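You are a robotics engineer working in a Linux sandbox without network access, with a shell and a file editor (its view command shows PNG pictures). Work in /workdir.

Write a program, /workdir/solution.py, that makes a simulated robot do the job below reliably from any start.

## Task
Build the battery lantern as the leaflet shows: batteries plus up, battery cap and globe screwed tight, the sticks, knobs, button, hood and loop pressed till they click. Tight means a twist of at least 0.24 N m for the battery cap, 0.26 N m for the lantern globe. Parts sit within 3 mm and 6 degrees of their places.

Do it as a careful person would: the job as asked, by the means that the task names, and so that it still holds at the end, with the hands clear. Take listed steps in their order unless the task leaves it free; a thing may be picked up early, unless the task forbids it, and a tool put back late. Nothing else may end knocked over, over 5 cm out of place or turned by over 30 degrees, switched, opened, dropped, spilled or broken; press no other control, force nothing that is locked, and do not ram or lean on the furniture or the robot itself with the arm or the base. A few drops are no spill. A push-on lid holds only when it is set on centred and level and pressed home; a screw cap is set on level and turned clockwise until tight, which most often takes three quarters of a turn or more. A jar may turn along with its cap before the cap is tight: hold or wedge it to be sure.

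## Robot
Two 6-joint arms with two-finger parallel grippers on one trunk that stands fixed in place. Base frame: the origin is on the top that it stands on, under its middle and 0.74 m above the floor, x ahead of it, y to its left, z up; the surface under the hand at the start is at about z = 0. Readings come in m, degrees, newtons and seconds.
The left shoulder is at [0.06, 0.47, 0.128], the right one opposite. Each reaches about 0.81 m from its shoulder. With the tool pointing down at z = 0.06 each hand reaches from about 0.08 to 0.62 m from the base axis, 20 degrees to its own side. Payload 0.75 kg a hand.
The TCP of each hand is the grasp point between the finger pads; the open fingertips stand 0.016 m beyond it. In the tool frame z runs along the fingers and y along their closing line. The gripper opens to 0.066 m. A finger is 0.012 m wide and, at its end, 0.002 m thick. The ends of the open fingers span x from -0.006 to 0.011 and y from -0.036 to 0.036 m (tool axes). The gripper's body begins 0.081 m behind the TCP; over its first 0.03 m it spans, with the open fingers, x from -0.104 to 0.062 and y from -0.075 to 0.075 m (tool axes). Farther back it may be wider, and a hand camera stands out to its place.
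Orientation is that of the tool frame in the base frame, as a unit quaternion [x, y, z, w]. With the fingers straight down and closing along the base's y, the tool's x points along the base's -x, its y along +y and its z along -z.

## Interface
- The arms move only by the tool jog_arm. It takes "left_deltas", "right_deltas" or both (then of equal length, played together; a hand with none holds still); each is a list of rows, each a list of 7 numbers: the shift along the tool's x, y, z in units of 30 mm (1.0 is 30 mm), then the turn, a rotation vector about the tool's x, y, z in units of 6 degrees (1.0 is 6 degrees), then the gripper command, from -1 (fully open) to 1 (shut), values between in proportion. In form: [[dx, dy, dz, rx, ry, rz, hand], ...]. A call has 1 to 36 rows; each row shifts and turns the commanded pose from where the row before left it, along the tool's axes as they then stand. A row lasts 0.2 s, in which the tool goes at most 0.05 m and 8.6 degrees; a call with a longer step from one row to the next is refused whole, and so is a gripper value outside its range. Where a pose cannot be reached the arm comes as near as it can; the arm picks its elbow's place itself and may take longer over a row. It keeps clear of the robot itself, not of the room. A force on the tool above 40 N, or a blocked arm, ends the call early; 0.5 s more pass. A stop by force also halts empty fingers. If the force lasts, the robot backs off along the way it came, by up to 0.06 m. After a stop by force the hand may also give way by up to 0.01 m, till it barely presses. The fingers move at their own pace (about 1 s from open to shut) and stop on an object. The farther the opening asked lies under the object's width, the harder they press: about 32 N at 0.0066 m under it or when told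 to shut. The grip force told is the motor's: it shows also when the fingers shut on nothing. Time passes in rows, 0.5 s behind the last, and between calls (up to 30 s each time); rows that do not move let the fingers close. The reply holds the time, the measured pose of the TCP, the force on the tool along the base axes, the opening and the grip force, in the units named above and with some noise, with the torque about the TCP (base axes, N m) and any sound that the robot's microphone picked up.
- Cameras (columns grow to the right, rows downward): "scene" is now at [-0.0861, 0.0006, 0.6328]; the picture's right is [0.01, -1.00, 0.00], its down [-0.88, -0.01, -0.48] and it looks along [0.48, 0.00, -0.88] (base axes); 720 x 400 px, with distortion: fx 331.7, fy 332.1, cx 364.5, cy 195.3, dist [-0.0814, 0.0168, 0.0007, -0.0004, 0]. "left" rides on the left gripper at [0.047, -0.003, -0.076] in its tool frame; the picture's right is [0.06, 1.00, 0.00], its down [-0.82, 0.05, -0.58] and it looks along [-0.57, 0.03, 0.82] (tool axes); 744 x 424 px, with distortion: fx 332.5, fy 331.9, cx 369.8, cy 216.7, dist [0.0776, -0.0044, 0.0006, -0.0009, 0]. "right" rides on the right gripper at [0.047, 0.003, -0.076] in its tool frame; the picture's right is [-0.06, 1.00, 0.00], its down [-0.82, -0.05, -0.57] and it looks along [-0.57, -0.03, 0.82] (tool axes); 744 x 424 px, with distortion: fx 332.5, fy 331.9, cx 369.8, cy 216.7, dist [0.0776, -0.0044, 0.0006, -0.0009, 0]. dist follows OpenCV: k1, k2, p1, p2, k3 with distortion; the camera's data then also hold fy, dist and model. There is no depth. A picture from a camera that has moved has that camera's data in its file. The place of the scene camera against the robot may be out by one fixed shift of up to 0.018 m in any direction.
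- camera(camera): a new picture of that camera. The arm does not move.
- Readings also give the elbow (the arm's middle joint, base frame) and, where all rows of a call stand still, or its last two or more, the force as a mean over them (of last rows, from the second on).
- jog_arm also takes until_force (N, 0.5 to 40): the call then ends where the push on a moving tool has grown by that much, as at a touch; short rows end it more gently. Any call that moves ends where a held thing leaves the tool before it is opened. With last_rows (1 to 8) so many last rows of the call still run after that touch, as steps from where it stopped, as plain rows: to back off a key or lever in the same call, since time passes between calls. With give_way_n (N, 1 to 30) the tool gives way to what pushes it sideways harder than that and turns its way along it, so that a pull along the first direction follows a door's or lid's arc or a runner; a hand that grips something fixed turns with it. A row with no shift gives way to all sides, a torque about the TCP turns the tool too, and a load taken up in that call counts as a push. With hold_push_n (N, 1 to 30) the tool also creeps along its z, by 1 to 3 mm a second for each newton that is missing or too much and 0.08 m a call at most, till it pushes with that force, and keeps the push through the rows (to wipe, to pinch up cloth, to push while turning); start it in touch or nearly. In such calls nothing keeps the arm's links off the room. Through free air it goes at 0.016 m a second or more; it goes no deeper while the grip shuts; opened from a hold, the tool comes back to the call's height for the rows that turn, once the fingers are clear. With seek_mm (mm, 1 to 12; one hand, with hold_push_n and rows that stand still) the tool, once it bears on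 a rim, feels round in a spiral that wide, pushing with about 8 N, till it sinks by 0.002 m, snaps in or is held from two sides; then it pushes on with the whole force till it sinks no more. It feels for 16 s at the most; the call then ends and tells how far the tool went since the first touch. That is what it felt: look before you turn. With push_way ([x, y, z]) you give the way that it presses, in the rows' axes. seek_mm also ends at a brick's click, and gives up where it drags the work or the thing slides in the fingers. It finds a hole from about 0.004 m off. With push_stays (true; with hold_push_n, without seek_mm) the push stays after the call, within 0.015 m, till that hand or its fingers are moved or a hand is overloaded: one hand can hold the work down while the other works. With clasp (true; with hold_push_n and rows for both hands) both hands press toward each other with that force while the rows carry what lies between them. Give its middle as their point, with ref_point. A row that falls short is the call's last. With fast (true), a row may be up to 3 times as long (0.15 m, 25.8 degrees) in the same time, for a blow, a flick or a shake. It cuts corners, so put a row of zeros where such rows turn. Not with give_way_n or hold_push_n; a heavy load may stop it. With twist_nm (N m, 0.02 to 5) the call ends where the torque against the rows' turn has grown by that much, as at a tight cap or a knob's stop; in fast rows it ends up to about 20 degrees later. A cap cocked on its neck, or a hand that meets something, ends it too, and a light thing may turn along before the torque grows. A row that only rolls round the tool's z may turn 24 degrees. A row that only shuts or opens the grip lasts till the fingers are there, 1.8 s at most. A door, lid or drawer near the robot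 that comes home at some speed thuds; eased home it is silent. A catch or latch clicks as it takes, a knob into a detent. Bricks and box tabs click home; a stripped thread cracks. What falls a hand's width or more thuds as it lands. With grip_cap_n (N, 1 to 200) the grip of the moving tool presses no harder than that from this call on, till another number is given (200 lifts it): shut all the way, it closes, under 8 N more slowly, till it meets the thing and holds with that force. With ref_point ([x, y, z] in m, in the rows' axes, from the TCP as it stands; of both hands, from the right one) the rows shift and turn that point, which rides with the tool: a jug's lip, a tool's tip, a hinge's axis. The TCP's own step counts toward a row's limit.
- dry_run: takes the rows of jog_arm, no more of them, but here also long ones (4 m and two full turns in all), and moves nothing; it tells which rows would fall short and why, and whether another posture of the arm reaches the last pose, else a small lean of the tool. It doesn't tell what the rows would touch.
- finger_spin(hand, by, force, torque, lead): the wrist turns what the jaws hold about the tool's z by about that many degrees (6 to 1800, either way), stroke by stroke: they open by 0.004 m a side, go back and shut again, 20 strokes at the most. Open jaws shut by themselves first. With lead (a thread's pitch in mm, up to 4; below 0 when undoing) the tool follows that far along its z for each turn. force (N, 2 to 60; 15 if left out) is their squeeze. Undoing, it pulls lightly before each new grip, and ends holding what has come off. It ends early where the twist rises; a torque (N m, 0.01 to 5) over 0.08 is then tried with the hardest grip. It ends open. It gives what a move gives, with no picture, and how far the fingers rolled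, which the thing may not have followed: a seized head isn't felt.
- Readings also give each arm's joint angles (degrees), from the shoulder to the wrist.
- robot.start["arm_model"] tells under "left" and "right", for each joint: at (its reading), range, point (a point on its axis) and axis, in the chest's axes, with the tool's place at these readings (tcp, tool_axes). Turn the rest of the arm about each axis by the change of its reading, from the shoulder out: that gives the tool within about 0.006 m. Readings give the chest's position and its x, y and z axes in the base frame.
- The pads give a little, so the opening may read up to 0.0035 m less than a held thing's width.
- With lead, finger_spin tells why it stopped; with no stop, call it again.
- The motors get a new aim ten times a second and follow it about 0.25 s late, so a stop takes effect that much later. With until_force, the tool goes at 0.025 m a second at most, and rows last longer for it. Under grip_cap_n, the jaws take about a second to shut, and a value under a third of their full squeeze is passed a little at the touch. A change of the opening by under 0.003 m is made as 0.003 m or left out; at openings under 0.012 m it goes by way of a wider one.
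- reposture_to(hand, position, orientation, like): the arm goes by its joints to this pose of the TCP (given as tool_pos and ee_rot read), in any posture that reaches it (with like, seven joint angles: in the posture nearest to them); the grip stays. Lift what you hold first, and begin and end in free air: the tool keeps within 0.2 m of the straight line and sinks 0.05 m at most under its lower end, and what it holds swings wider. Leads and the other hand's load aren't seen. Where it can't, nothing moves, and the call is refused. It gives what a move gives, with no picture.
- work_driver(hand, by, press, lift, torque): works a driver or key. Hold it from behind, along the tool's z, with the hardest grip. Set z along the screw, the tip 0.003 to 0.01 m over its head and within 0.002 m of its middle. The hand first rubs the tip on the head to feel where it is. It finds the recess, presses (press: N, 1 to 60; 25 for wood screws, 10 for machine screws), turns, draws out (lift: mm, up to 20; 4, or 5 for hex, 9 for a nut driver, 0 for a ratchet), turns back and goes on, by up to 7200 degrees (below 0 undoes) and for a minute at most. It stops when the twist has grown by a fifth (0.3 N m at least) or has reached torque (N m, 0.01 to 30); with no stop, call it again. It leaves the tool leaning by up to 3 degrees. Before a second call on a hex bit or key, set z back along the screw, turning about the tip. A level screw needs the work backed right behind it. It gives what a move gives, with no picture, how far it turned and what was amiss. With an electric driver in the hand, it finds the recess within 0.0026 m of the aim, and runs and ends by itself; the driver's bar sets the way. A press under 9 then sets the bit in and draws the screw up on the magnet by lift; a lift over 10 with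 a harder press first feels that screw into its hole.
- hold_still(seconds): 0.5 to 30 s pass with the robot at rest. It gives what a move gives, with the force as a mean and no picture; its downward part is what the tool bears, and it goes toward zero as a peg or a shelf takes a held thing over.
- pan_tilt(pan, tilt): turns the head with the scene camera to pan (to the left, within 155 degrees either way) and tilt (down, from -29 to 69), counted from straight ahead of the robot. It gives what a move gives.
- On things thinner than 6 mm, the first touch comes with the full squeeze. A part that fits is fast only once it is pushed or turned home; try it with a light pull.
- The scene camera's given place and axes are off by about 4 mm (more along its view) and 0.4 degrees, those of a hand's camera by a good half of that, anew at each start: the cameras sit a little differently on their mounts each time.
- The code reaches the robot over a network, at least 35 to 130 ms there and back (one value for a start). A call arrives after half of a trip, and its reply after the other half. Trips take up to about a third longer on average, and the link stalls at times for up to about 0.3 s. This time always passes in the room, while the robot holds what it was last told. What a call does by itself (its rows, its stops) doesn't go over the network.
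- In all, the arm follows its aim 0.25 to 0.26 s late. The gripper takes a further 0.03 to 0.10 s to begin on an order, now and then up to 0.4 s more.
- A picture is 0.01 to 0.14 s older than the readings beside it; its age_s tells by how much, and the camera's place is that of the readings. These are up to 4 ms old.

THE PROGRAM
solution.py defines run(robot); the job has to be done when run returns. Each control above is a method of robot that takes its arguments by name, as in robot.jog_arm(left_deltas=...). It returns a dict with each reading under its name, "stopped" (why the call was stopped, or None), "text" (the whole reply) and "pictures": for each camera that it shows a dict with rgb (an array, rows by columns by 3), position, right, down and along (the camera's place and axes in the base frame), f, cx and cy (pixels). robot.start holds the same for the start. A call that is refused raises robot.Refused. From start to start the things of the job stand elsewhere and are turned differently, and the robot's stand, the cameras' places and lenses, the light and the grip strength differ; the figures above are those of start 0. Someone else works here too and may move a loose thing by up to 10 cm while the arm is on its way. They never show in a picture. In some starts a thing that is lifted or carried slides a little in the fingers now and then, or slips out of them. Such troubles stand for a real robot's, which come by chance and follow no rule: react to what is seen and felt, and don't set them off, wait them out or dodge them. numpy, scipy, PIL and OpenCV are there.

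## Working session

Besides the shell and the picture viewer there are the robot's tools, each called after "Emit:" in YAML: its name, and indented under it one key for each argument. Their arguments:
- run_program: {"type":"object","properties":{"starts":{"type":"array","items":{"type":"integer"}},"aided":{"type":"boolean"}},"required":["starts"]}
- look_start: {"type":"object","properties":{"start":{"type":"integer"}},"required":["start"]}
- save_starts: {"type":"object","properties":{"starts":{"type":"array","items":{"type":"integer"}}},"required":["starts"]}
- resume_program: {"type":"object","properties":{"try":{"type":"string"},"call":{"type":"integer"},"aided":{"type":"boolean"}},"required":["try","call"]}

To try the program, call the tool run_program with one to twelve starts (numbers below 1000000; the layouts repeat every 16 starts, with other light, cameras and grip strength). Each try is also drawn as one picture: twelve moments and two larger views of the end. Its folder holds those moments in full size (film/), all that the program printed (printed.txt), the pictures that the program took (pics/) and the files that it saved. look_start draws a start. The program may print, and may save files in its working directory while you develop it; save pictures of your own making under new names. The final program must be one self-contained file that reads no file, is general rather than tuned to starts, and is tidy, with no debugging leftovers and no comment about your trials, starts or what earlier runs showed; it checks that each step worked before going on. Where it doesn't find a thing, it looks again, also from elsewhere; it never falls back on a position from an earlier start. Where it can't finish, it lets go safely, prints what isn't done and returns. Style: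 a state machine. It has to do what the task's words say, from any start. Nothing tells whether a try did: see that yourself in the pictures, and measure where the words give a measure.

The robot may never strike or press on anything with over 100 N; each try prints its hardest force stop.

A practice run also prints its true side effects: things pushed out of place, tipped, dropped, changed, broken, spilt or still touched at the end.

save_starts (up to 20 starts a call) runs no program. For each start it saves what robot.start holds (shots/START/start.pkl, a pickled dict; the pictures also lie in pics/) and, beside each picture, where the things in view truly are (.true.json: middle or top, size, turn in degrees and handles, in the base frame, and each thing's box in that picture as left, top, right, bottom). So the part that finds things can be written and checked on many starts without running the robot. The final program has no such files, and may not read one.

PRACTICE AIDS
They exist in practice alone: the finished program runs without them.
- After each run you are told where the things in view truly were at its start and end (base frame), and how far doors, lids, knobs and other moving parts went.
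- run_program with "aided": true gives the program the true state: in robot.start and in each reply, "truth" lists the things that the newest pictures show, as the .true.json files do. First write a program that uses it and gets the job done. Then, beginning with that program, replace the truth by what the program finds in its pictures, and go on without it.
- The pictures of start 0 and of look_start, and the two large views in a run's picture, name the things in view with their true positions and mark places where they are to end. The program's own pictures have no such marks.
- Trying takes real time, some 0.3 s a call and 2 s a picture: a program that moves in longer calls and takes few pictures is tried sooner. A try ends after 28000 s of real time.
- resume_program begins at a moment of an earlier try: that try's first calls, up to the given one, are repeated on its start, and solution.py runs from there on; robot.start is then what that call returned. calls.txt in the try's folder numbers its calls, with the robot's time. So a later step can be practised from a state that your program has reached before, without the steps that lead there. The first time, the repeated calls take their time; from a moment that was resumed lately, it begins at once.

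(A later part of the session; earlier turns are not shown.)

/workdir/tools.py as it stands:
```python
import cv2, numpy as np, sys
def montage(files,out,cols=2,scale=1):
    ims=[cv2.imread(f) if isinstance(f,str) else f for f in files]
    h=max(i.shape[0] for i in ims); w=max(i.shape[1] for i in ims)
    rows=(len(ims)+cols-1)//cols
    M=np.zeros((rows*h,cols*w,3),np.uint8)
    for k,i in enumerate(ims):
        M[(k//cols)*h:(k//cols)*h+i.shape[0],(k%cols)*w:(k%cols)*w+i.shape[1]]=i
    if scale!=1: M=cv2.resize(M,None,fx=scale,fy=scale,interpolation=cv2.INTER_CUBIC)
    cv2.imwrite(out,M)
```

View /workdir/runs/002_start1/pics/000_right.png

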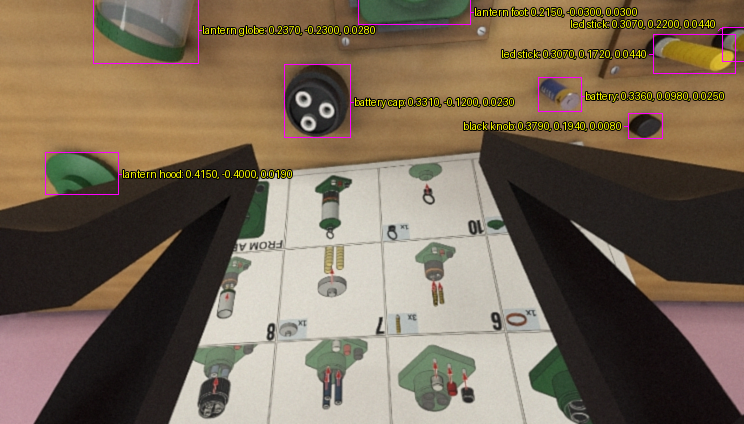

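```bash
cd /workdir; cat > solution.py <<'E'
import numpy as np, cv2, pickle, time
from scipy.spatial.transform import Rotation as Rot
def down(yaw=0,pitch=0):
    R0=np.array([[-1,0,0],[0,1,0],[0,0,-1.]])
    return Rot.from_euler('z',yaw,degrees=True).as_matrix()@Rot.from_euler('y',-pitch,degrees=True).as_matrix()@R0
class B:
    def __init__(s,robot):
        s.r=robot; s.last=robot.start; s.cmd={h:s.pose(h) for h in('left','right')}; s.g={'left':-1,'right':-1}
    def pose(s,h):
        return np.array(s.last[h+'_tool_pos']),Rot.from_quat(s.last[h+'_ee_rot']).as_matrix()
    def move(s,h,p,R,**kw):
        p0,R0=s.cmd[h]; p=np.array(p,float)
        rv=Rot.from_matrix(R0.T@R).as_rotvec()
        n=int(max(1,np.ceil(np.linalg.norm(p-p0)/0.025),np.ceil(np.degrees(np.linalg.norm(rv))/7)))
        rows=[]
        for i in range(n):
            Ri=R0@Rot.from_rotvec(rv*i/n).as_matrix()
            rows.append([*(Ri.T@(p-p0)/n/0.03),*(np.degrees(rv)/n/6),s.g[h]])
        rows=[[float(x) for x in r] for r in rows]
        t=time.time()
        s.last=s.r.jog_arm(**{h+'_deltas':rows},**kw); s.cmd[h]=(p,R)
        pm,Rm=s.pose(h)
        print('move',h,p,'err mm',np.round((pm-p)*1000,1),'deg',np.round(Rot.from_matrix(Rm@R.T).as_rotvec(degrees=True),2),s.last['stopped'],list(s.last['pictures']),'dt',round(time.time()-t,2),'t',s.last['t'])
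def run(robot):
    b=B(robot)
    print([a for a in dir(robot) if not a.startswith('_')])
    print(robot.start.get('truth'))
    b.move('left',[0.25,0.35,0.2],down())
    print(b.last['text']); print(b.last.keys())
    b.move('right',[0.30,-0.10,0.2],down(0,30))
    b.move('right',[0.36,-0.02,0.2],down(0,30))
    r=robot.camera(camera='right'); print(r['text'],r.keys())
    b.move('right',[0.44,0.03,0.22],down(0,30))
    robot.camera(camera='right')
    b.move('right',[0.44,-0.07,0.22],down(0,30))
    robot.camera(camera='right')
    b.move('right',[0.42,-0.07,0.13],down(0,30))
    robot.camera(camera='right')
    b.move('right',[0.42,0.03,0.13],down(0,30))
    robot.camera(camera='right')
    b.move('right',[0.30,-0.03,0.13],down(0,0))
    robot.camera(camera='right')
    b.move('right',[0.29,-0.03,0.08],down(0,0))
    robot.camera(camera='right')
    b.move('right',[0.25,-0.3,0.2],down(0,0))
    r=robot.pan_tilt(pan=0,tilt=60); print(r['text'],r.keys())
    robot.camera(camera='scene')
E
```

```text
(no output)
```

Emit:
run_program:
  starts: [0]
  aided: true

```text
start 0: the program ran to its end; ended at 18 s after 19 calls; force stops 0; side effects: none; picture: runs/003_start0/film.png
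truly, at the start (base frame, m): battery middle [0.265, 0.136, 0.025], turned -92.0 degrees; battery middle [0.117, 0.061, 0.025], turned 13.0 degrees; battery middle [0.287, 0.203, 0.025], turned -106.0 degrees; seal ring middle [0.407, -0.18, 0.004], turned -34.0 degrees; reflector cap middle [0.273, -0.155, 0.01], turned -167.0 degrees; battery cap middle [0.121, -0.089, 0.023], turned -106.0 degrees; led stick middle [0.407, 0.268, 0.044], turned -90.0 degrees; led stick middle [0.407, 0.22, 0.044], turned -90.0 degrees; led stick middle [0.407, 0.172, 0.044], turned -90.0 degrees; lantern globe middle [0.189, 0.02, 0.028], turned -8.0 degrees; lantern hood middle [0.329, -0.369, 0.019], turned 7.0 degrees; carry loop middle [0.088, 0.31, 0.006], turned 2.0 degrees; black knob middle [0.153, 0.135, 0.008], turned 168.0 degrees; red button middle [0.344, 0.369, 0.008], turned -72.0 degrees; white knob middle [0.334, 0.102, 0.008], turned 27.0 degrees; lantern foot middle [0.315, -0.03, 0.03], turned -90.0 degrees
truly, at the end (base frame, m): battery middle [0.265, 0.136, 0.025], turned -92.0 degrees; battery middle [0.117, 0.061, 0.025], turned 13.0 degrees; battery middle [0.287, 0.203, 0.025], turned -106.0 degrees; seal ring middle [0.407, -0.18, 0.004], turned -34.0 degrees; reflector cap middle [0.273, -0.155, 0.01], turned -167.0 degrees; battery cap middle [0.121, -0.089, 0.023], turned -106.0 degrees; led stick middle [0.407, 0.268, 0.044], turned -90.0 degrees; led stick middle [0.407, 0.22, 0.044], turned -90.0 degrees; led stick middle [0.407, 0.172, 0.044], turned -90.0 degrees; lantern globe middle [0.189, 0.02, 0.028], turned -8.0 degrees; lantern hood middle [0.329, -0.369, 0.019], turned 7.0 degrees; carry loop middle [0.088, 0.31, 0.006], turned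 2.0 degrees; black knob middle [0.153, 0.135, 0.008], turned 168.0 degrees; red button middle [0.344, 0.369, 0.008], turned -72.0 degrees; white knob middle [0.334, 0.102, 0.008], turned 27.0 degrees; wire loop middle [0.341, 0.481, 0.024], turned -90.0 degrees
s(['stopped', 'text', 't', 'left_tool_pos', 'left_ee_rot', 'left_force', 'left_torque', 'left_width', 'left_finger_force', 'left_joint angles', 'left_elbow', 'right_tool_pos', 'right_ee_rot', 'right_force', 'right_torque', 'right_width', 'right_finger_force', 'right_joint angles', 'right_elbow', "left joints allow a turn about the tool's z of", 'chest position', 'chest axes', 'head pan, tilt', 'truth', 'pictures'])
move right [ 0.3 -0.1  0.2] err mm [ 1.6  3.  -3.5] deg [-0.36  0.57  0.02] None [] dt 2.02 t 3.5
move right [ 0.36 -0.02  0.2 ] err mm [-2.6  0.5 -1.5] deg [-0.06  0.09  0.22] None [] dt 1.72 t 4.9
taken dict_keys(['stopped', 'text', 'taken', 'truth', 'pictures'])
move right [0.44 0.03 0.22] err mm [-28.5 -13.8  -5.6] deg [0.22 0.2  0.06] None [] dt 1.46 t 6.1
move right [ 0.44 -0.07  0.22] err mm [-28.1 -14.2 -13.4] deg [-0.34  0.45  0.38] None [] dt 2.58 t 7.8
move right [ 0.42 -0.07  0.13] err mm [-22.7 -16.3  -0.9] deg [ 0.75 -0.27 -0.15] None [] dt 1.96 t 9.2
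move right [0.42 0.03 0.13] err mm [-26.1 -20.8  -5.8] deg [-0.13 -0.02 -0.39] None [] dt 1.87 t 10.6
move right [ 0.3  -0.03  0.13] err mm [-27.5 -13.1 -13.8] deg [-0.46 -0.23  0.23] None [] dt 2.1 t 12.4
move right [ 0.29 -0.03  0.08] err mm [-22.4 -15.7  -1.6] deg [ 0.46 -0.57  0.  ] None [] dt 1.54 t 13.6
move right [ 0.25 -0.3   0.2 ] err mm [-26.1 -13.2  -5.9] deg [ 0.57 -0.34  0.11] None [] dt 3.01 t 16.6
t: 17.7
left_tool_pos: [0.2497, 0.3493, 0.1984]
left_ee_rot: [-0.002, 1.0, -0.002, 0.001]
left_force: [0.2, -0.7, 0.5]
left_torque: [-0.01, 0.02, 0.01]
left_width: 0.066
left_finger_force: 0.2
left_joint angles: [32.4, -25.3, 0.0, 120.4, 0.1, 84.8, 32.5]
left_elbow: [-0.0031, 0.5099, 0.4249]
right_tool_pos: [0.2235, -0.3137, 0.1941]
right_ee_rot: [-0.001, 1.0, 0.005, 0.003]
right_force: [1.2, 0.6, 0.4]
right_torque: [0.03, -0.04, -0.02]
right_width: 0.066
right_finger_force: 0.0
right_joint angles: [43.5, -25.3, 0.0, 121.2, 0.2, 83.5, 43.3]
right_elbow: [0.0059, -0.521, 0.4252]
chest position: [-0.0, 0.0002, 0.1279]
chest axes: [[1.0, 0.0, 0.0], [0.0, 1.0, 0.0], [0.0, 0.0, 1.0]]
head pan, tilt: [0.0, 60.0] dict_keys(['stopped', 'text', 't', 'left_tool_pos', 'left_ee_rot', 'left_force', 'left_torque', 'left_width', 'left_finger_force', 'left_joint angles', 'left_elbow', 'right_tool_pos', 'right_ee_rot', 'right_force', 'right_torque', 'right_width', 'right_finger_force', 'right_joint angles', 'right_elbow', 'chest position', 'chest axes', 'head pan, tilt', 'truth', 'pictures'])
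```

```bash
cd /workdir/runs/003_start0; ls . pics; cat calls.txt; head -c 5000 printed.txt
```

```text
.:
calls.txt
film
film.png
pics
printed.txt
solution.py

pics:
000_left.json
000_left.png
000_right.json
000_right.png
000_scene.json
000_scene.png
004_right.json
004_right.png
007_right.json
007_right.png
009_right.json
009_right.png
011_right.json
011_right.png
013_right.json
013_right.png
016_right.json
016_right.png
018_right.json
018_right.png
022_scene.json
022_scene.png
1 2.0 s jog_arm
2 3.5 s jog_arm
3 4.9 s jog_arm
4 4.9 s camera
5 6.1 s jog_arm
6 6.2 s camera
7 7.8 s jog_arm
8 7.8 s camera
9 9.2 s jog_arm
10 9.2 s camera
11 10.6 s jog_arm
12 10.6 s camera
13 12.4 s jog_arm
14 12.4 s camera
15 13.6 s jog_arm
16 13.6 s camera
17 16.6 s jog_arm
18 17.7 s pan_tilt
19 17.7 s camera
['Refused', 'start']
[{'name': 'battery', 'centre': [0.265, 0.136, 0.025], 'size': [0.014, 0.014, 0.05], 'yaw': -92.0, 'tilt': 0, 'foot_top_z': [0.0, 0.05]}, {'name': 'battery', 'centre': [0.117, 0.061, 0.025], 'size': [0.014, 0.014, 0.05], 'yaw': 13.0, 'tilt': 0, 'foot_top_z': [0.0, 0.05]}, {'name': 'battery', 'centre': [0.287, 0.203, 0.025], 'size': [0.014, 0.014, 0.05], 'yaw': -106.0, 'tilt': 0, 'foot_top_z': [0.0, 0.05]}, {'name': 'seal ring', 'centre': [0.407, -0.18, 0.004], 'size': [0.058, 0.057, 0.008], 'yaw': -34.0, 'tilt': 0, 'foot_top_z': [0.0, 0.008]}, {'name': 'reflector cap', 'centre': [0.273, -0.155, 0.01], 'size': [0.044, 0.044, 0.02], 'yaw': -167.0, 'tilt': 0, 'foot_top_z': [0.0, 0.02]}, {'name': 'battery cap', 'centre': [0.121, -0.089, 0.023], 'size': [0.058, 0.058, 0.045], 'yaw': -106.0, 'tilt': 0, 'foot_top_z': [0.0, 0.045]}, {'name': 'led stick', 'centre': [0.407, 0.268, 0.044], 'size': [0.013, 0.013, 0.066], 'yaw': -90.0, 'tilt': 0, 'foot_top_z': [0.011, 0.077]},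 {'name': 'led stick', 'centre': [0.407, 0.22, 0.044], 'size': [0.013, 0.013, 0.066], 'yaw': -90.0, 'tilt': 0, 'foot_top_z': [0.011, 0.077]}, {'name': 'led stick', 'centre': [0.407, 0.172, 0.044], 'size': [0.013, 0.013, 0.066], 'yaw': -90.0, 'tilt': 0, 'foot_top_z': [0.011, 0.077]}, {'name': 'lantern globe', 'centre': [0.189, 0.02, 0.028], 'size': [0.057, 0.056, 0.088], 'yaw': -8.0, 'tilt': 90, 'foot_top_z': [-0.001, 0.056]}, {'name': 'lantern hood', 'centre': [0.329, -0.369, 0.019], 'size': [0.072, 0.072, 0.037], 'yaw': 7.0, 'tilt': 0, 'foot_top_z': [0.0, 0.037]}, {'name': 'carry loop', 'centre': [0.088, 0.31, 0.006], 'size': [0.031, 0.018, 0.041], 'yaw': 2.0, 'tilt': 103, 'foot_top_z': [-0.009, 0.022]}, {'name': 'black knob', 'centre': [0.153, 0.135, 0.008], 'size': [0.019, 0.019, 0.015], 'yaw': 168.0, 'tilt': 0, 'foot_top_z': [0.0, 0.015]}, {'name': 'red button', 'centre': [0.344, 0.369, 0.008], 'size': [0.015, 0.015, 0.015], 'yaw': -72.0, 'tilt': 0, 'foot_top_z': [0.0, 0.015]}, {'name': 'white knob', 'centre': [0.334, 0.102, 0.008], 'size': [0.019, 0.019, 0.015], 'yaw': 27.0, 'tilt': 0, 'foot_top_z': [0.0, 0.015]}, {'name': 'lantern foot', 'centre': [0.315, -0.03, 0.03], 'size': [0.088, 0.112, 0.048], 'yaw': -90.0, 'tilt': 0, 'foot_top_z': [0.006, 0.054]}]
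move left [0.25 0.35 0.2 ] err mm [ 1.1 -2.  -0.2] deg [-0.23 -0.34  0.23] None [] dt 2.6 t 2.0
t: 2.0
left_tool_pos: [0.2511, 0.348, 0.1998]
left_ee_rot: [-0.002, 1.0, -0.002, 0.003]
left_force: [1.4, -1.1, 1.2]
left_torque: [0.01, -0.02, -0.01]
left_width: 0.066
left_finger_force: 0.1
left_joint angles: [32.5, -25.1, 0.0, 120.0, 0.1, 84.8, 32.6]
left_elbow: [-0.002, 0.5088, 0.425]
right_tool_pos: [0.3367, -0.1024, 0.2182]
right_ee_rot: [-0.003, 1.0, -0.01, -0.006]
right_force: [0.3, 0.2, -0.2]
right_torque: [0.0, 0.02, 0.02]
right_width: 0.066
right_finger_force: 0.0
right_joint angles: [53.1, 21.8, 0.0, 61.7, -0.1, 97.8, 52.6]
right_elbow: [0.16, -0.337, 0.3839]
left joints allow a turn about the tool's z of: [200.0, -140.0]
chest position: [-0.0, 0.0002, 0.1279]
chest axes: [[1.0, 0.0, 0.0], [0.0, 1.0, 0.0], [0.0, 0.0, 1.0]]
head pan, tilt: [0.4, 61.6]
dict_keys(['stopped', 'text', 't', 'left_tool_pos', 'left_ee_rot', 'left_force', 'left_torque', 'left_width', 'left_finger_force', 'left_joint angles', 'left_elbow', 'right_tool_pos', 'right_ee_rot', 'right_force', 'right_torque', 'right_width', 'right_finger_force', 'right_joint angles', 'right_elbow', "left joints allow a turn about the tool's z of", 'chest position', 'chest axes', 'head pan, tilt', 'truth', 'pictures'])
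move right [ 0.3 -0.1  0.2] err mm [ 1.6  3.  -3.5] deg [-0.36  0.57  0.02] None [] dt 2.02 t 3.5
move right [ 0.36 -0.02  0.2 ] err mm [-2.6  0.5 -1.5] deg [-0.06  0.09  0.22] None [] dt 1.72 t 4.9
taken dict_keys(['stopped', 'text', 'taken', 'truth', 'pictures'])
move right [0.44 0.03 0.22] err mm [-28.5 -13.8  -5.6] deg [0.22 0.2  0.06] None [] dt 1.46 t 6.1
move right [ 0.44 -0.07  0.22] err mm [-28.1 -14.2 -13.4] deg [-0.34  0.45  0.38] None [] dt 2.58 t 7.8
move right [ 0.42 -0.07  0.13] err mm [-22.7 -16.3  -0.9] deg [ 0.75 -0.27 -0.15] None [] dt 1.96 t 9.2
move right [0.42 0.03 0.13] err mm [-26.1 -20.8  -5.8] deg [-0.13 -0.02 -0.39] None [] dt 1.87 t 10.6
move right [ 0.3  -0.03  0.13] err mm [-27.5 -13.1 -13.8] deg [-0.46 -0.23  0.23] None [] dt 2.1 t 12.4
move right [ 0.29 -0.03  0.08] err mm [-22.4 -15.7  -1.6] deg [ 0.46 -0.57  0.  ] None [] dt 1.54 t 13.6
move right [ 0.25 -0.3   0.2 ] err mm [-26.1 -13.2  -5.9] deg [ 0.57 -0.34  0.11] None [] dt 3.01 t 16.6
t: 17.7
left_tool_pos: [0.2497, 0.3493, 0.1984]
left_ee_rot: [-0.002, 1.0, -0.002, 0.001]
left_force: [0.2, -0.7, 0.5]
left_torque: [-0.01, 0.02, 0.01]
left_width: 0.066
left_finger_force: 0.2
left_joint angles: [32.4, -25.3, 0.0, 120.4, 0.1, 84.8, 32.5]
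left_elbow: [-0.0031, 0.5099, 0.4249]
right_tool_pos: [0.2235, -0.3137, 0.1941]
right_ee_rot: [-0.001, 1.0, 0.005, 0.003]
right_force: [1.2, 0.6, 0.4]
right_torque: [0.03, -0.04, -0.
```

View /workdir/runs/003_start0/film.png

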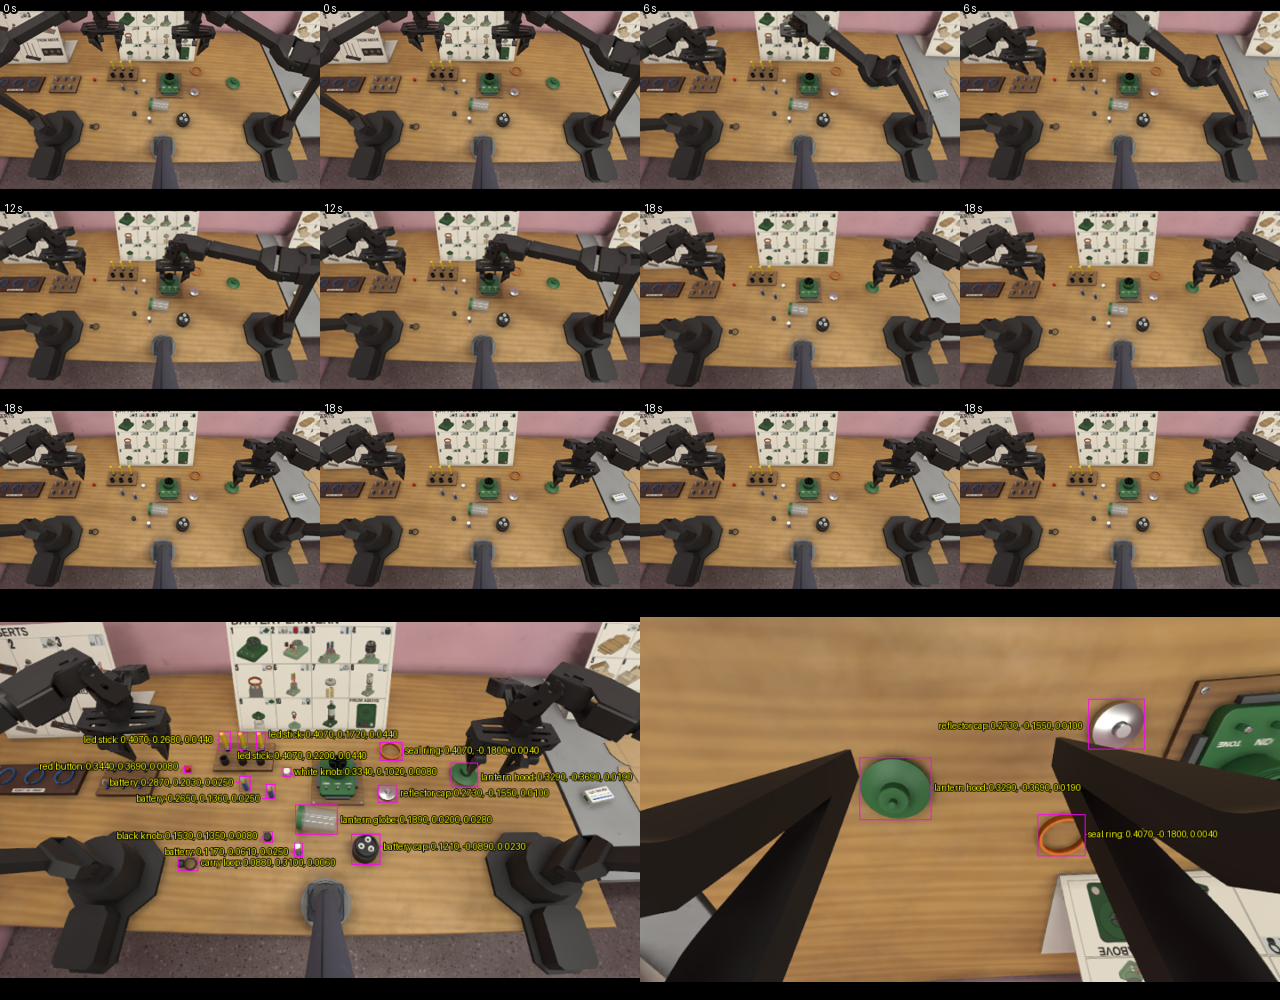

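```bash
cd /workdir; python3 -c "
from tools import *
P='runs/003_start0/pics/'
ims=[cv2.imread(P+f'{n:03d}_right.png')[::-1,::-1] for n in (4,7,9,11,13,16)]
montage(ims,'tmp/a.png',2,1.3)
"
```

```text
(no output)
```

View /workdir/tmp/a.png

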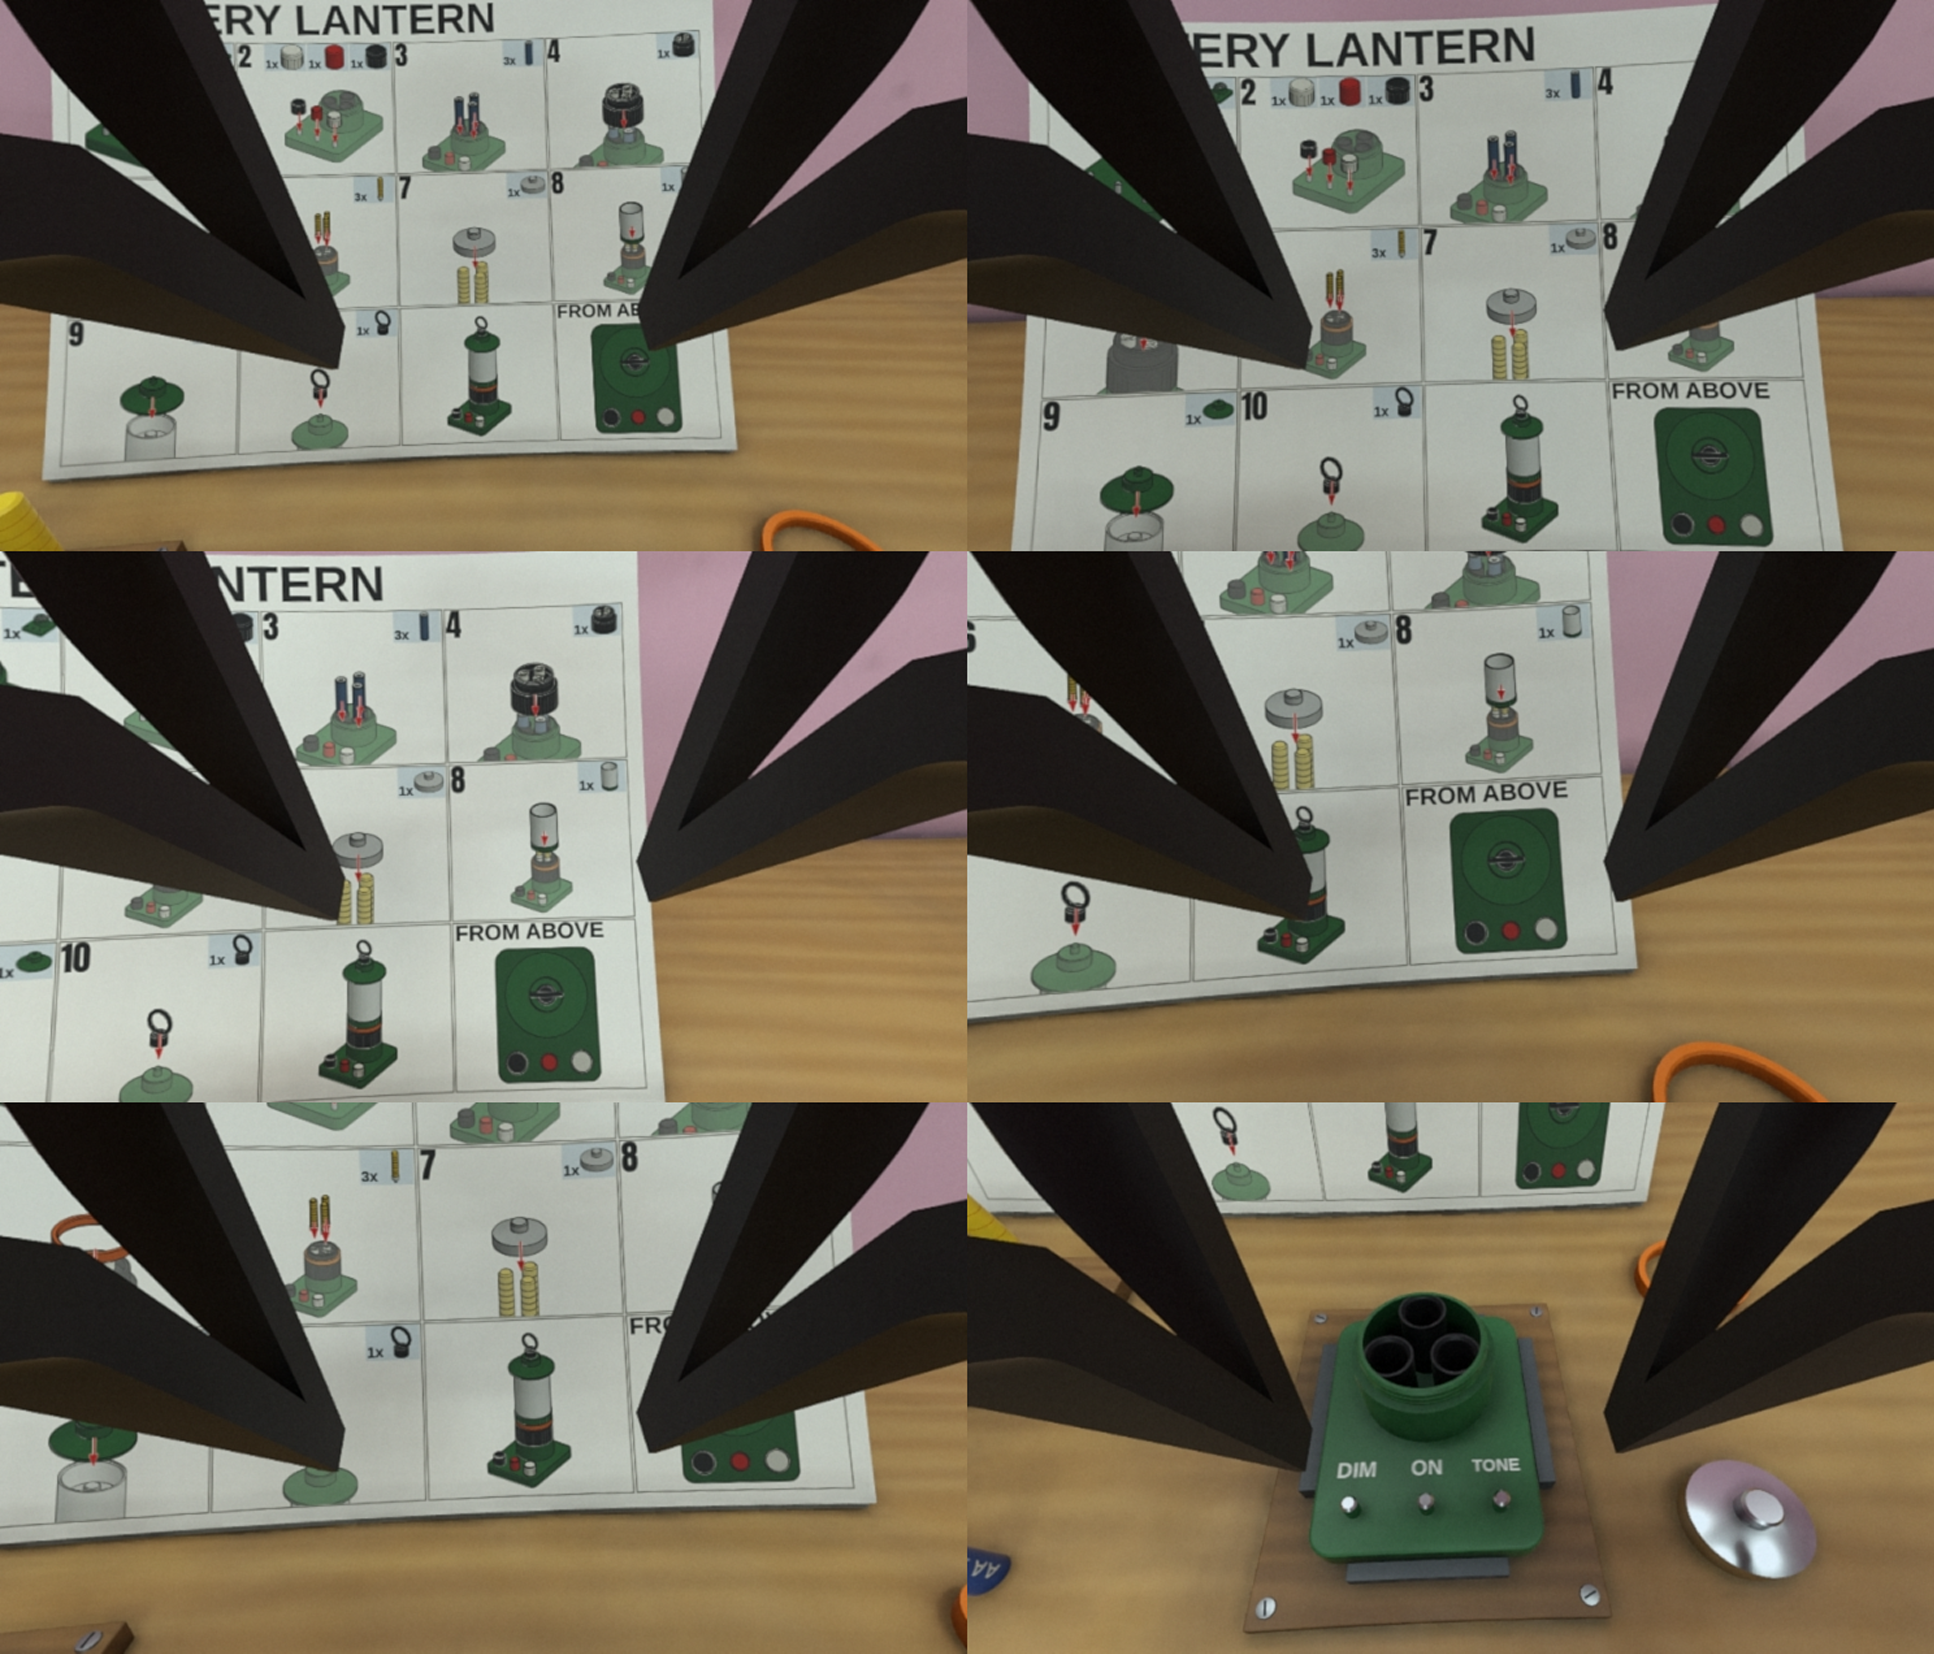

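```bash
cd /workdir
cat > xlib.py <<'E'
import numpy as np, cv2, pickle, time
from scipy.spatial.transform import Rotation as Rot
np.set_printoptions(suppress=True,precision=4,linewidth=160)
def down(yaw=0,pitch=0,roll=0):
    R0=np.array([[-1,0,0],[0,1,0],[0,0,-1.]])
    return Rot.from_euler('z',yaw,degrees=True).as_matrix()@Rot.from_euler('y',-pitch,degrees=True).as_matrix()@R0@Rot.from_euler('z',roll,degrees=True).as_matrix()
class B:
    def __init__(s,robot):
        s.r=robot; s.last=robot.start; s.cmd={h:s.pose(h) for h in('left','right')}; s.g={'left':-1,'right':-1}; s.log=[]; s.shots=[]
    def pose(s,h):
        return np.array(s.last[h+'_tool_pos']),Rot.from_quat(s.last[h+'_ee_rot']).as_matrix()
    def path(s,h,pts,quiet=False,**kw):
        rows=[]; p0,R0=s.cmd[h]
        for p,R in pts:
            p=np.array(p,float)
            rv=Rot.from_matrix(R0.T@R).as_rotvec()
            n=int(max(1,np.ceil(np.linalg.norm(p-p0)/0.04),np.ceil(np.degrees(np.linalg.norm(rv))/8)))
            for i in range(n):
                Ri=R0@Rot.from_rotvec(rv*i/n).as_matrix()
                rows.append([*(Ri.T@(p-p0)/n/0.03),*(np.degrees(rv)/n/6),s.g[h]])
            p0,R0=p,R
        rows=[[float(x) for x in r] for r in rows]
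        t=time.time()
        for k in range(0,len(rows),36):
            s.last=s.r.jog_arm(**{h+'_deltas':rows[k:k+36]},**kw)
        s.cmd[h]=(p,R)
        pm,Rm=s.pose(h)
        s.log.append((h,p,R,{k:v for k,v in s.last.items() if k not in('pictures',)}))
        if not quiet: print('move',h,p,'err mm',np.round((pm-p)*1000,1),'deg',np.round(Rot.from_matrix(Rm@R.T).as_rotvec(degrees=True),2),'F',s.last[h+'_force'],s.last['stopped'],'dt',round(time.time()-t,2),'t',s.last['t'])
    def move(s,h,p,R,**kw): s.path(h,[(p,R)],**kw)
    def shot(s,c,tag=''):
        r=s.r.camera(camera=c)
        s.shots.append(dict(cam=c,tag=tag,pic=r['pictures'][c],state={k:v for k,v in s.last.items() if k!='pictures'},truth=r.get('truth')))
    def save(s):
        pickle.dump(dict(log=s.log,shots=s.shots,start=s.r.start),open('data.pkl','wb'))
E
cat xlib.py > solution.py; cat >> solution.py <<'E'
def run(robot):
    b=B(robot)
    b.move('left',[0.25,0.35,0.2],down())
    h='right'; P=np.array([0.29,-0.04,0.09]); R=down(20)
    b.move(h,P,R); b.shot(h)
    for ax in range(3):
        e=np.eye(3)[ax]
        for k in [2,4,6,8,10,8,6,4,2,0,-2,-4,-6,-8,-10,-8,-6,-4,-2,0]:
            b.move(h,P+e*k*0.001,R)
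            if k in(10,-10,0): b.shot(h)
        print()
    rng=np.random.default_rng(0)
    for trial in range(6):
        b.move(h,P+rng.uniform(-0.03,0.03,3),R)
        pts=[]
        for k,a in enumerate(np.linspace(0.012,0.001,12)):
            d=np.array([1,0.3,0.8])*(-1)**k*a
            pts+= [(P+d,R)]*2
        pts+=[(P,R)]
        b.path(h,pts)
    t=time.time(); r=robot.hold_still(seconds=3); print(r['text'],time.time()-t)
    b.save()
E
```

```text
(no output)
```

Emit:
run_program:
  starts: [0]
  aided: true

```text
start 0: the program ran to its end; ended at 91 s after 88 calls; force stops 0; side effects: none; picture: runs/004_start0/film.png
truly, at the start (base frame, m): battery middle [0.265, 0.136, 0.025], turned -92.0 degrees; battery middle [0.117, 0.061, 0.025], turned 13.0 degrees; battery middle [0.287, 0.203, 0.025], turned -106.0 degrees; seal ring middle [0.407, -0.18, 0.004], turned -34.0 degrees; reflector cap middle [0.273, -0.155, 0.01], turned -167.0 degrees; battery cap middle [0.121, -0.089, 0.023], turned -106.0 degrees; led stick middle [0.407, 0.268, 0.044], turned -90.0 degrees; led stick middle [0.407, 0.22, 0.044], turned -90.0 degrees; led stick middle [0.407, 0.172, 0.044], turned -90.0 degrees; lantern globe middle [0.189, 0.02, 0.028], turned -8.0 degrees; lantern hood middle [0.329, -0.369, 0.019], turned 7.0 degrees; carry loop middle [0.088, 0.31, 0.006], turned 2.0 degrees; black knob middle [0.153, 0.135, 0.008], turned 168.0 degrees; red button middle [0.344, 0.369, 0.008], turned -72.0 degrees; white knob middle [0.334, 0.102, 0.008], turned 27.0 degrees; lantern foot middle [0.315, -0.03, 0.03], turned -90.0 degrees
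truly, at the end (base frame, m): battery middle [0.265, 0.136, 0.025], turned -92.0 degrees; battery middle [0.117, 0.061, 0.025], turned 13.0 degrees; battery middle [0.287, 0.203, 0.025], turned -106.0 degrees; seal ring middle [0.407, -0.18, 0.004], turned -34.0 degrees; reflector cap middle [0.273, -0.155, 0.01], turned -167.0 degrees; battery cap middle [0.121, -0.089, 0.023], turned -106.0 degrees; led stick middle [0.407, 0.268, 0.044], turned -90.0 degrees; led stick middle [0.407, 0.22, 0.044], turned -90.0 degrees; led stick middle [0.407, 0.172, 0.044], turned -90.0 degrees; lantern globe middle [0.189, 0.02, 0.028], turned -8.0 degrees; lantern hood middle [0.329, -0.369, 0.019], turned 7.0 degrees; carry loop middle [0.088, 0.31, 0.006], turned 2.0 degrees; black knob middle [0.153, 0.135, 0.008], turned 168.0 degrees; red button middle [0.344, 0.369, 0.008], turned -72.0 degrees; white knob middle [0.334, 0.102, 0.008], turned 27.0 degrees; lantern foot middle [0.316, -0.029, 0.03], turned -90.0 degrees
ght [ 0.29  -0.04   0.088] err mm [ 0.9 -1.7 -2.3] deg [-0.45 -0.08  0.04] F [-0.8, -1.2, 0.2] None dt 1.03 t 48.0
move right [ 0.29 -0.04  0.09] err mm [ 0.7 -2.1 -3.9] deg [-0.58  0.01  0.04] F [-0.4, -1.9, -1.4] None dt 1.87 t 48.7

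move right [ 0.2982 -0.0538  0.0625] err mm [-0.1  4.6  3.7] deg [ 0.31 -0.41 -0.08] F [0.2, 1.1, 0.8] None dt 0.96 t 49.5
move right [ 0.29 -0.04  0.09] err mm [ 0.3 -0.2 -2.4] deg [-0.32 -0.17  0.04] F [1.3, 0.7, 0.3] None dt 5.92 t 55.3
move right [ 0.261  -0.0212  0.1148] err mm [ 1.  -3.3 -8.1] deg [-0.96  0.18  0.15] F [-0.1, -1.1, -1.0] None dt 2.11 t 56.3
move right [ 0.29 -0.04  0.09] err mm [ 0.1  0.5 -0.8] deg [-0.21 -0.15 -0.08] F [0.3, 0.5, -0.1] None dt 5.47 t 62.1
move right [ 0.2964 -0.0262  0.0926] err mm [-0.4 -2.7  0.7] deg [-0.21 -0.15 -0.08] F [-1.2, -3.7, 0.2] None dt 1.8 t 62.8
move right [ 0.29 -0.04  0.09] err mm [ 0.4  0.4 -1.9] deg [-0.32 -0.17 -0.08] F [0.3, 0.9, -0.6] None dt 4.75 t 68.4
move right [ 0.3161 -0.021   0.0602] err mm [-5.  -2.5  3.3] deg [-0.58  0.01 -0.08] F [-5.0, -8.4, 4.3] None dt 1.91 t 69.3
move right [ 0.29 -0.04  0.09] err mm [ 0.2 -0.1  0. ] deg [-0.07 -0.25  0.04] F [-0.7, -0.5, 0.2] None dt 5.58 t 75.1
move right [ 0.3114 -0.068   0.1038] err mm [ 3.9  3.1 -5.7] deg [-0.45 -0.08 -0.42] F [2.3, 2.3, -0.4] None dt 1.89 t 75.8
move right [ 0.29 -0.04  0.09] err mm [-0.6 -0.4 -2.8] deg [-0.36  0.05  0.04] F [1.1, 0.3, -0.1] None dt 5.31 t 81.4
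move right [ 0.2705 -0.0182  0.0925] err mm [ 0.1 -3.4  2.4] deg [-0.07 -0.25  0.17] F [-3.2, -3.0, -0.4] None dt 1.95 t 82.1
move right [ 0.29 -0.04  0.09] err mm [ 0.5  0.5 -2.4] deg [-0.34 -0.06  0.04] F [-0.5, 0.4, -0.9] None dt 5.33 t 87.7
t: 91.2
left_tool_pos: [0.2491, 0.3491, 0.1999]
left_ee_rot: [0.0, 1.0, -0.001, 0.0]
left_force: [-0.5, -0.3, -0.5]
left_mean force: [0.12, -0.23, -0.1]
left_torque: [0.0, -0.02, -0.02]
left_width: 0.066
left_finger_force: 0.0
left_joint angles: [32.6, -25.3, 0.0, 120.1, 0.1, 85.2, 32.6]
left_elbow: [-0.003, 0.5098, 0.4249]
right_tool_pos: [0.2906, -0.0394, 0.0878]
right_ee_rot: [-0.174, 0.985, -0.003, 0.0]
right_force: [-0.2, 0.2, -0.2]
right_mean force: [0.18, 0.24, -0.23]
right_torque: [0.04, -0.02, 0.02]
right_width: 0.066
right_finger_force: 0.0
right_joint angles: [61.9, 29.2, 0.0, 74.9, -0.2, 76.1, 41.9]
right_elbow: [0.1531, -0.295, 0.3612]
chest position: [-0.0, 0.0002, 0.1279]
chest axes: [[1.0, 0.0, 0.0], [0.0, 1.0, 0.0], [0.0, 0.0, 1.0]]
head pan, tilt: [0.4, 61.6] 3.8785550594329834
```

```bash
cd /workdir/runs/004_start0; ls; sed -n 2,66p printed.txt | cut -c12-125 | sed 's/None dt.*//; s/err mm//; s/  */ /g'
```

```text
calls.txt
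data.pkl
film
film.png
pics
printed.txt
solution.py
[ 0.29 -0.04 0.09] [3.5 0.8 6.5] deg [ 0.53 -0.37 -0.66] F [-0.1, 0.5, 0.2] 
[ 0.292 -0.04 0.09 ] [1.3 0.7 2.6] deg [ 0.13 -0.09 -0.42] F [-0.7, -1.4, 0.6] 
[ 0.294 -0.04 0.09 ] [-0.8 0.5 2.2] deg [ 0.02 -0.11 -0.19] F [-1.8, -2.7, -0.5] 
[ 0.296 -0.04 0.09 ] [-2.9 0.2 1. ] deg [-0.11 -0.02 0.04] F [-2.1, -2.5, -1.0] 
[ 0.298 -0.04 0.09 ] [-2.7 -0.1 0.5] deg [-0.13 0.09 0.04] F [-1.4, -3.4, -1.2] 
[ 0.3 -0.04 0.09] [-3.3 -0.4 1. ] deg [-0.13 0.09 0.04] F [-2.0, -2.6, -1.0] 
[ 0.298 -0.04 0.09 ] [-1.1 -0.1 0.6] deg [-0.13 0.09 0.04] F [1.0, -1.3, -0.6] 
[ 0.296 -0.04 0.09 ] [1.2 0.2 0.7] deg [-0.11 -0.02 0.04] F [0.4, 0.2, -0.2] 
[ 0.294 -0.04 0.09 ] [3.3 0.4 0.7] deg [ 0.02 -0.11 0.04] F [0.7, 1.9, 0.0] 
[ 0.292 -0.04 0.09 ] [ 3.9 0.2 -1.3] deg [-0.13 0.09 -0.08] F [1.2, 1.3, 0.8] 
[ 0.29 -0.04 0.09] [ 4.5 0.7 -1.3] deg [-0.13 0.09 -0.08] F [0.1, 2.0, -0.1] 
[ 0.288 -0.04 0.09 ] [ 3.9 0.7 -3.4] deg [-0.38 0.17 -0.08] F [1.5, 2.1, 0.1] 
[ 0.286 -0.04 0.09 ] [ 4.4 -0.6 -5.5] deg [-0.62 0.24 -0.19] F [1.9, 2.2, 0.5] 
[ 0.284 -0.04 0.09 ] [ 3.9 0.3 -6.3] deg [-0.64 0.35 -0.08] F [2.7, 3.1, -0.7] 
[ 0.282 -0.04 0.09 ] [ 4.3 0.6 -6. ] deg [-0.51 0.26 -0.08] F [2.1, 3.8, -0.7] 
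[ 0.28 -0.04 0.09] [ 4. -0.2 -6.1] deg [-0.64 0.35 -0.08] F [2.2, 2.8, 0.3] 
[ 0.282 -0.04 0.09 ] [ 1.9 -0.3 -6. ] deg [-0.64 0.35 -0.08] F [2.2, 1.5, -0.9] 
[ 0.284 -0.04 0.09 ] [-0.2 -0.4 -5.9] deg [-0.64 0.35 -0.08] F [0.7, 0.6, -0.5] 
[ 0.286 -0.04 0.09 ] [-2.5 -1.2 -5.6] deg [-0.89 0.42 -0.08] F [-1.4, -1.2, -1.0] 
[ 0.288 -0.04 0.09 ] [-4. -1.3 -5.2] deg [-0.78 0.44 0.04] F [-0.2, -1.0, -0.7] 
[ 0.29 -0.04 0.09] [-3.2 0.2 -1.7] deg [-0.38 0.17 0.04] F [-0.7, -1.5, -0.4] 

[ 0.29 -0.038 0.09 ] [-2.4 -0.9 0.5] deg [-0.25 0.07 0.04] F [-2.0, -1.2, -1.1] 
[ 0.29 -0.036 0.09 ] [-1. -1.1 2.2] deg [-0.09 -0.13 0.04] F [-1.0, -3.0, -0.6] 
[ 0.29 -0.034 0.09 ] [-0.4 -2.4 1.5] deg [-0.09 -0.13 0.04] F [-1.1, -3.0, -0.7] 
[ 0.29 -0.032 0.09 ] [ 0.7 -2.1 1.5] deg [-0.09 -0.13 0.04] F [-1.0, -3.1, 0.5] 
[ 0.29 -0.03 0.09] [ 1.4 -2.5 1.5] deg [-0.09 -0.13 -0.08] F [-1.7, -1.9, -0.5] 
[ 0.29 -0.032 0.09 ] [ 1.5 -0.2 1.2] deg [-0.09 -0.13 -0.08] F [0.2, -0.4, 0.2] 
[ 0.29 -0.034 0.09 ] [1.6 2. 0.4] deg [-0.07 -0.25 -0.08] F [2.3, 2.4, 0.3] 
[ 0.29 -0.036 0.09 ] [ 0.9 2.3 -2.5] deg [-0.32 -0.17 -0.08] F [0.9, 3.5, -0.6] 
[ 0.29 -0.038 0.09 ] [-0.7 2. -6.5] deg [-0.74 0.22 -0.08] F [1.2, 3.0, -0.3] 
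[ 0.29 -0.04 0.09] [-1.4 2.6 -6.1] deg [-0.6 0.13 -0.08] F [1.5, 3.6, 0.0] 
[ 0.29 -0.042 0.09 ] [-1.3 3.2 -5.8] deg [-0.6 0.13 0.04] F [2.3, 3.8, -0.3] 
[ 0.29 -0.044 0.09 ] [-1.4 3.5 -5.8] deg [-0.6 0.13 0.04] F [1.0, 2.5, -0.4] 
[ 0.29 -0.046 0.09 ] [-1.5 3.1 -6.3] deg [-0.6 0.13 0.04] F [0.8, 3.7, 1.0] 
[ 0.29 -0.048 0.09 ] [-1.6 3.4 -5.7] deg [-0.6 0.13 0.04] F [2.1, 3.5, -0.4] 
[ 0.29 -0.05 0.09] [-1.4 2.6 -5.6] deg [-0.6 0.13 0.04] F [2.2, 2.1, -1.4] 
[ 0.29 -0.048 0.09 ] [-1.4 0.4 -5.6] deg [-0.6 0.13 -0.08] F [-0.3, 1.4, 0.2] 
[ 0.29 -0.046 0.09 ] [-1.5 -1.6 -4.9] deg [-0.74 0.22 0.04] F [-1.2, -1.4, -1.1] 
[ 0.29 -0.044 0.09 ] [-0.5 -2. -2.2] deg [-0.45 -0.08 0.04] F [-0.7, -2.6, -1.3] 
[ 0.29 -0.042 0.09 ] [ 0.2 -2.7 0.1] deg [-0.23 -0.04 0.04] F [-1.8, -2.5, -0.1] 
[ 0.29 -0.04 0.09] [ 1.3 -2.3 1.5] deg [ 0.04 -0.23 0.04] F [-1.5, -3.2, -0.2] 

[ 0.29 -0.04 0.092] [ 1.4 -2.2 0.8] deg [-0.21 -0.15 -0.08] F [-1.2, -3.2, -0.3] 
[ 0.29 -0.04 0.094] [ 1.1 -2.7 -0.4] deg [-0.32 -0.17 -0.08] F [-0.2, -3.2, -1.1] 
[ 0.29 -0.04 0.096] [ 1.3 -2.8 -1.6] deg [-0.34 -0.06 -0.08] F [-1.1, -2.1, -1.3] 
[ 0.29 -0.04 0.098] [ 1.2 -2.2 -2. ] deg [-0.34 -0.06 -0.08] F [-1.2, -1.8, -0.3] 
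[ 0.29 -0.04 0.1 ] [ 1. -2.5 -3.2] deg [-0.47 0.03 -0.08] F [0.1, -1.5, -0.3] 
[ 0.29 -0.04 0.098] [ 1.6 -1.8 -0.3] deg [-0.36 0.05 -0.08] F [0.3, -0.2, -0.3] 
[ 0.29 -0.04 0.096] [ 1.8 -1. 1.5] deg [-0.09 -0.13 -0.08] F [-0.4, 0.0, 0.2] 
[ 0.29 -0.04 0.094] [2.4 0.4 3.5] deg [ 0.31 -0.41 -0.08] F [1.2, 0.0, 0.8] 
[ 0.29 -0.04 0.092] [2.8 1.2 5.4] deg [ 0.55 -0.48 0.04] F [0.2, 0.4, 1.0] 
[ 0.29 -0.04 0.09] [2.8 1.2 5.9] deg [ 0.57 -0.6 0.04] F [0.1, 0.8, 0.3] 
[ 0.29 -0.04 0.088] [2.9 1.2 7. ] deg [ 0.57 -0.6 0.04] F [-0.2, 0.1, 1.3] 
[ 0.29 -0.04 0.086] [3. 1.8 7. ] deg [ 0.68 -0.58 0.04] F [0.5, -0.4, 0.2] 
[ 0.29 -0.04 0.084] [2.9 2.1 7.1] deg [ 0.68 -0.58 0.04] F [-0.2, 0.9, 1.6] 
[ 0.29 -0.04 0.082] [2.8 1.6 6.3] deg [ 0.55 -0.48 0.04] F [0.7, 1.5, 0.9] 
[ 0.29 -0.04 0.08] [2.7 1.8 5.9] deg [ 0.55 -0.48 0.04] F [0.1, 0.6, 1.0] 
[ 0.29 -0.04 0.082] [2.2 0.8 3.9] deg [ 0.31 -0.41 0.04] F [-0.3, -0.7, 0.5] 
[ 0.29 -0.04 0.084] [1.9 0.2 1.7] deg [ 0.17 -0.32 0.04] F [1.0, -1.1, 0.3] 
[ 0.29 -0.04 0.086] [ 1.6 -0.2 -0.3] deg [ 0.06 -0.34 0.04] F [0.0, -0.6, 0.9] 
[ 0.29 -0.04 0.088] [ 0.9 -1.7 -2.3] deg [-0.45 -0.08 0.04] F [-0.8, -1.2, 0.2] 
[ 0.29 -0.04 0.09] [ 0.7 -2.1 -3.9] deg [-0.58 0.01 0.04] F [-0.4, -1.9, -1.4] 

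[ 0.2982 -0.0538 0.0625] [-0.1 4.6 3.7] deg [ 0.31 -0.41 -0.08] F [0.2, 1.1, 0.8] 
```

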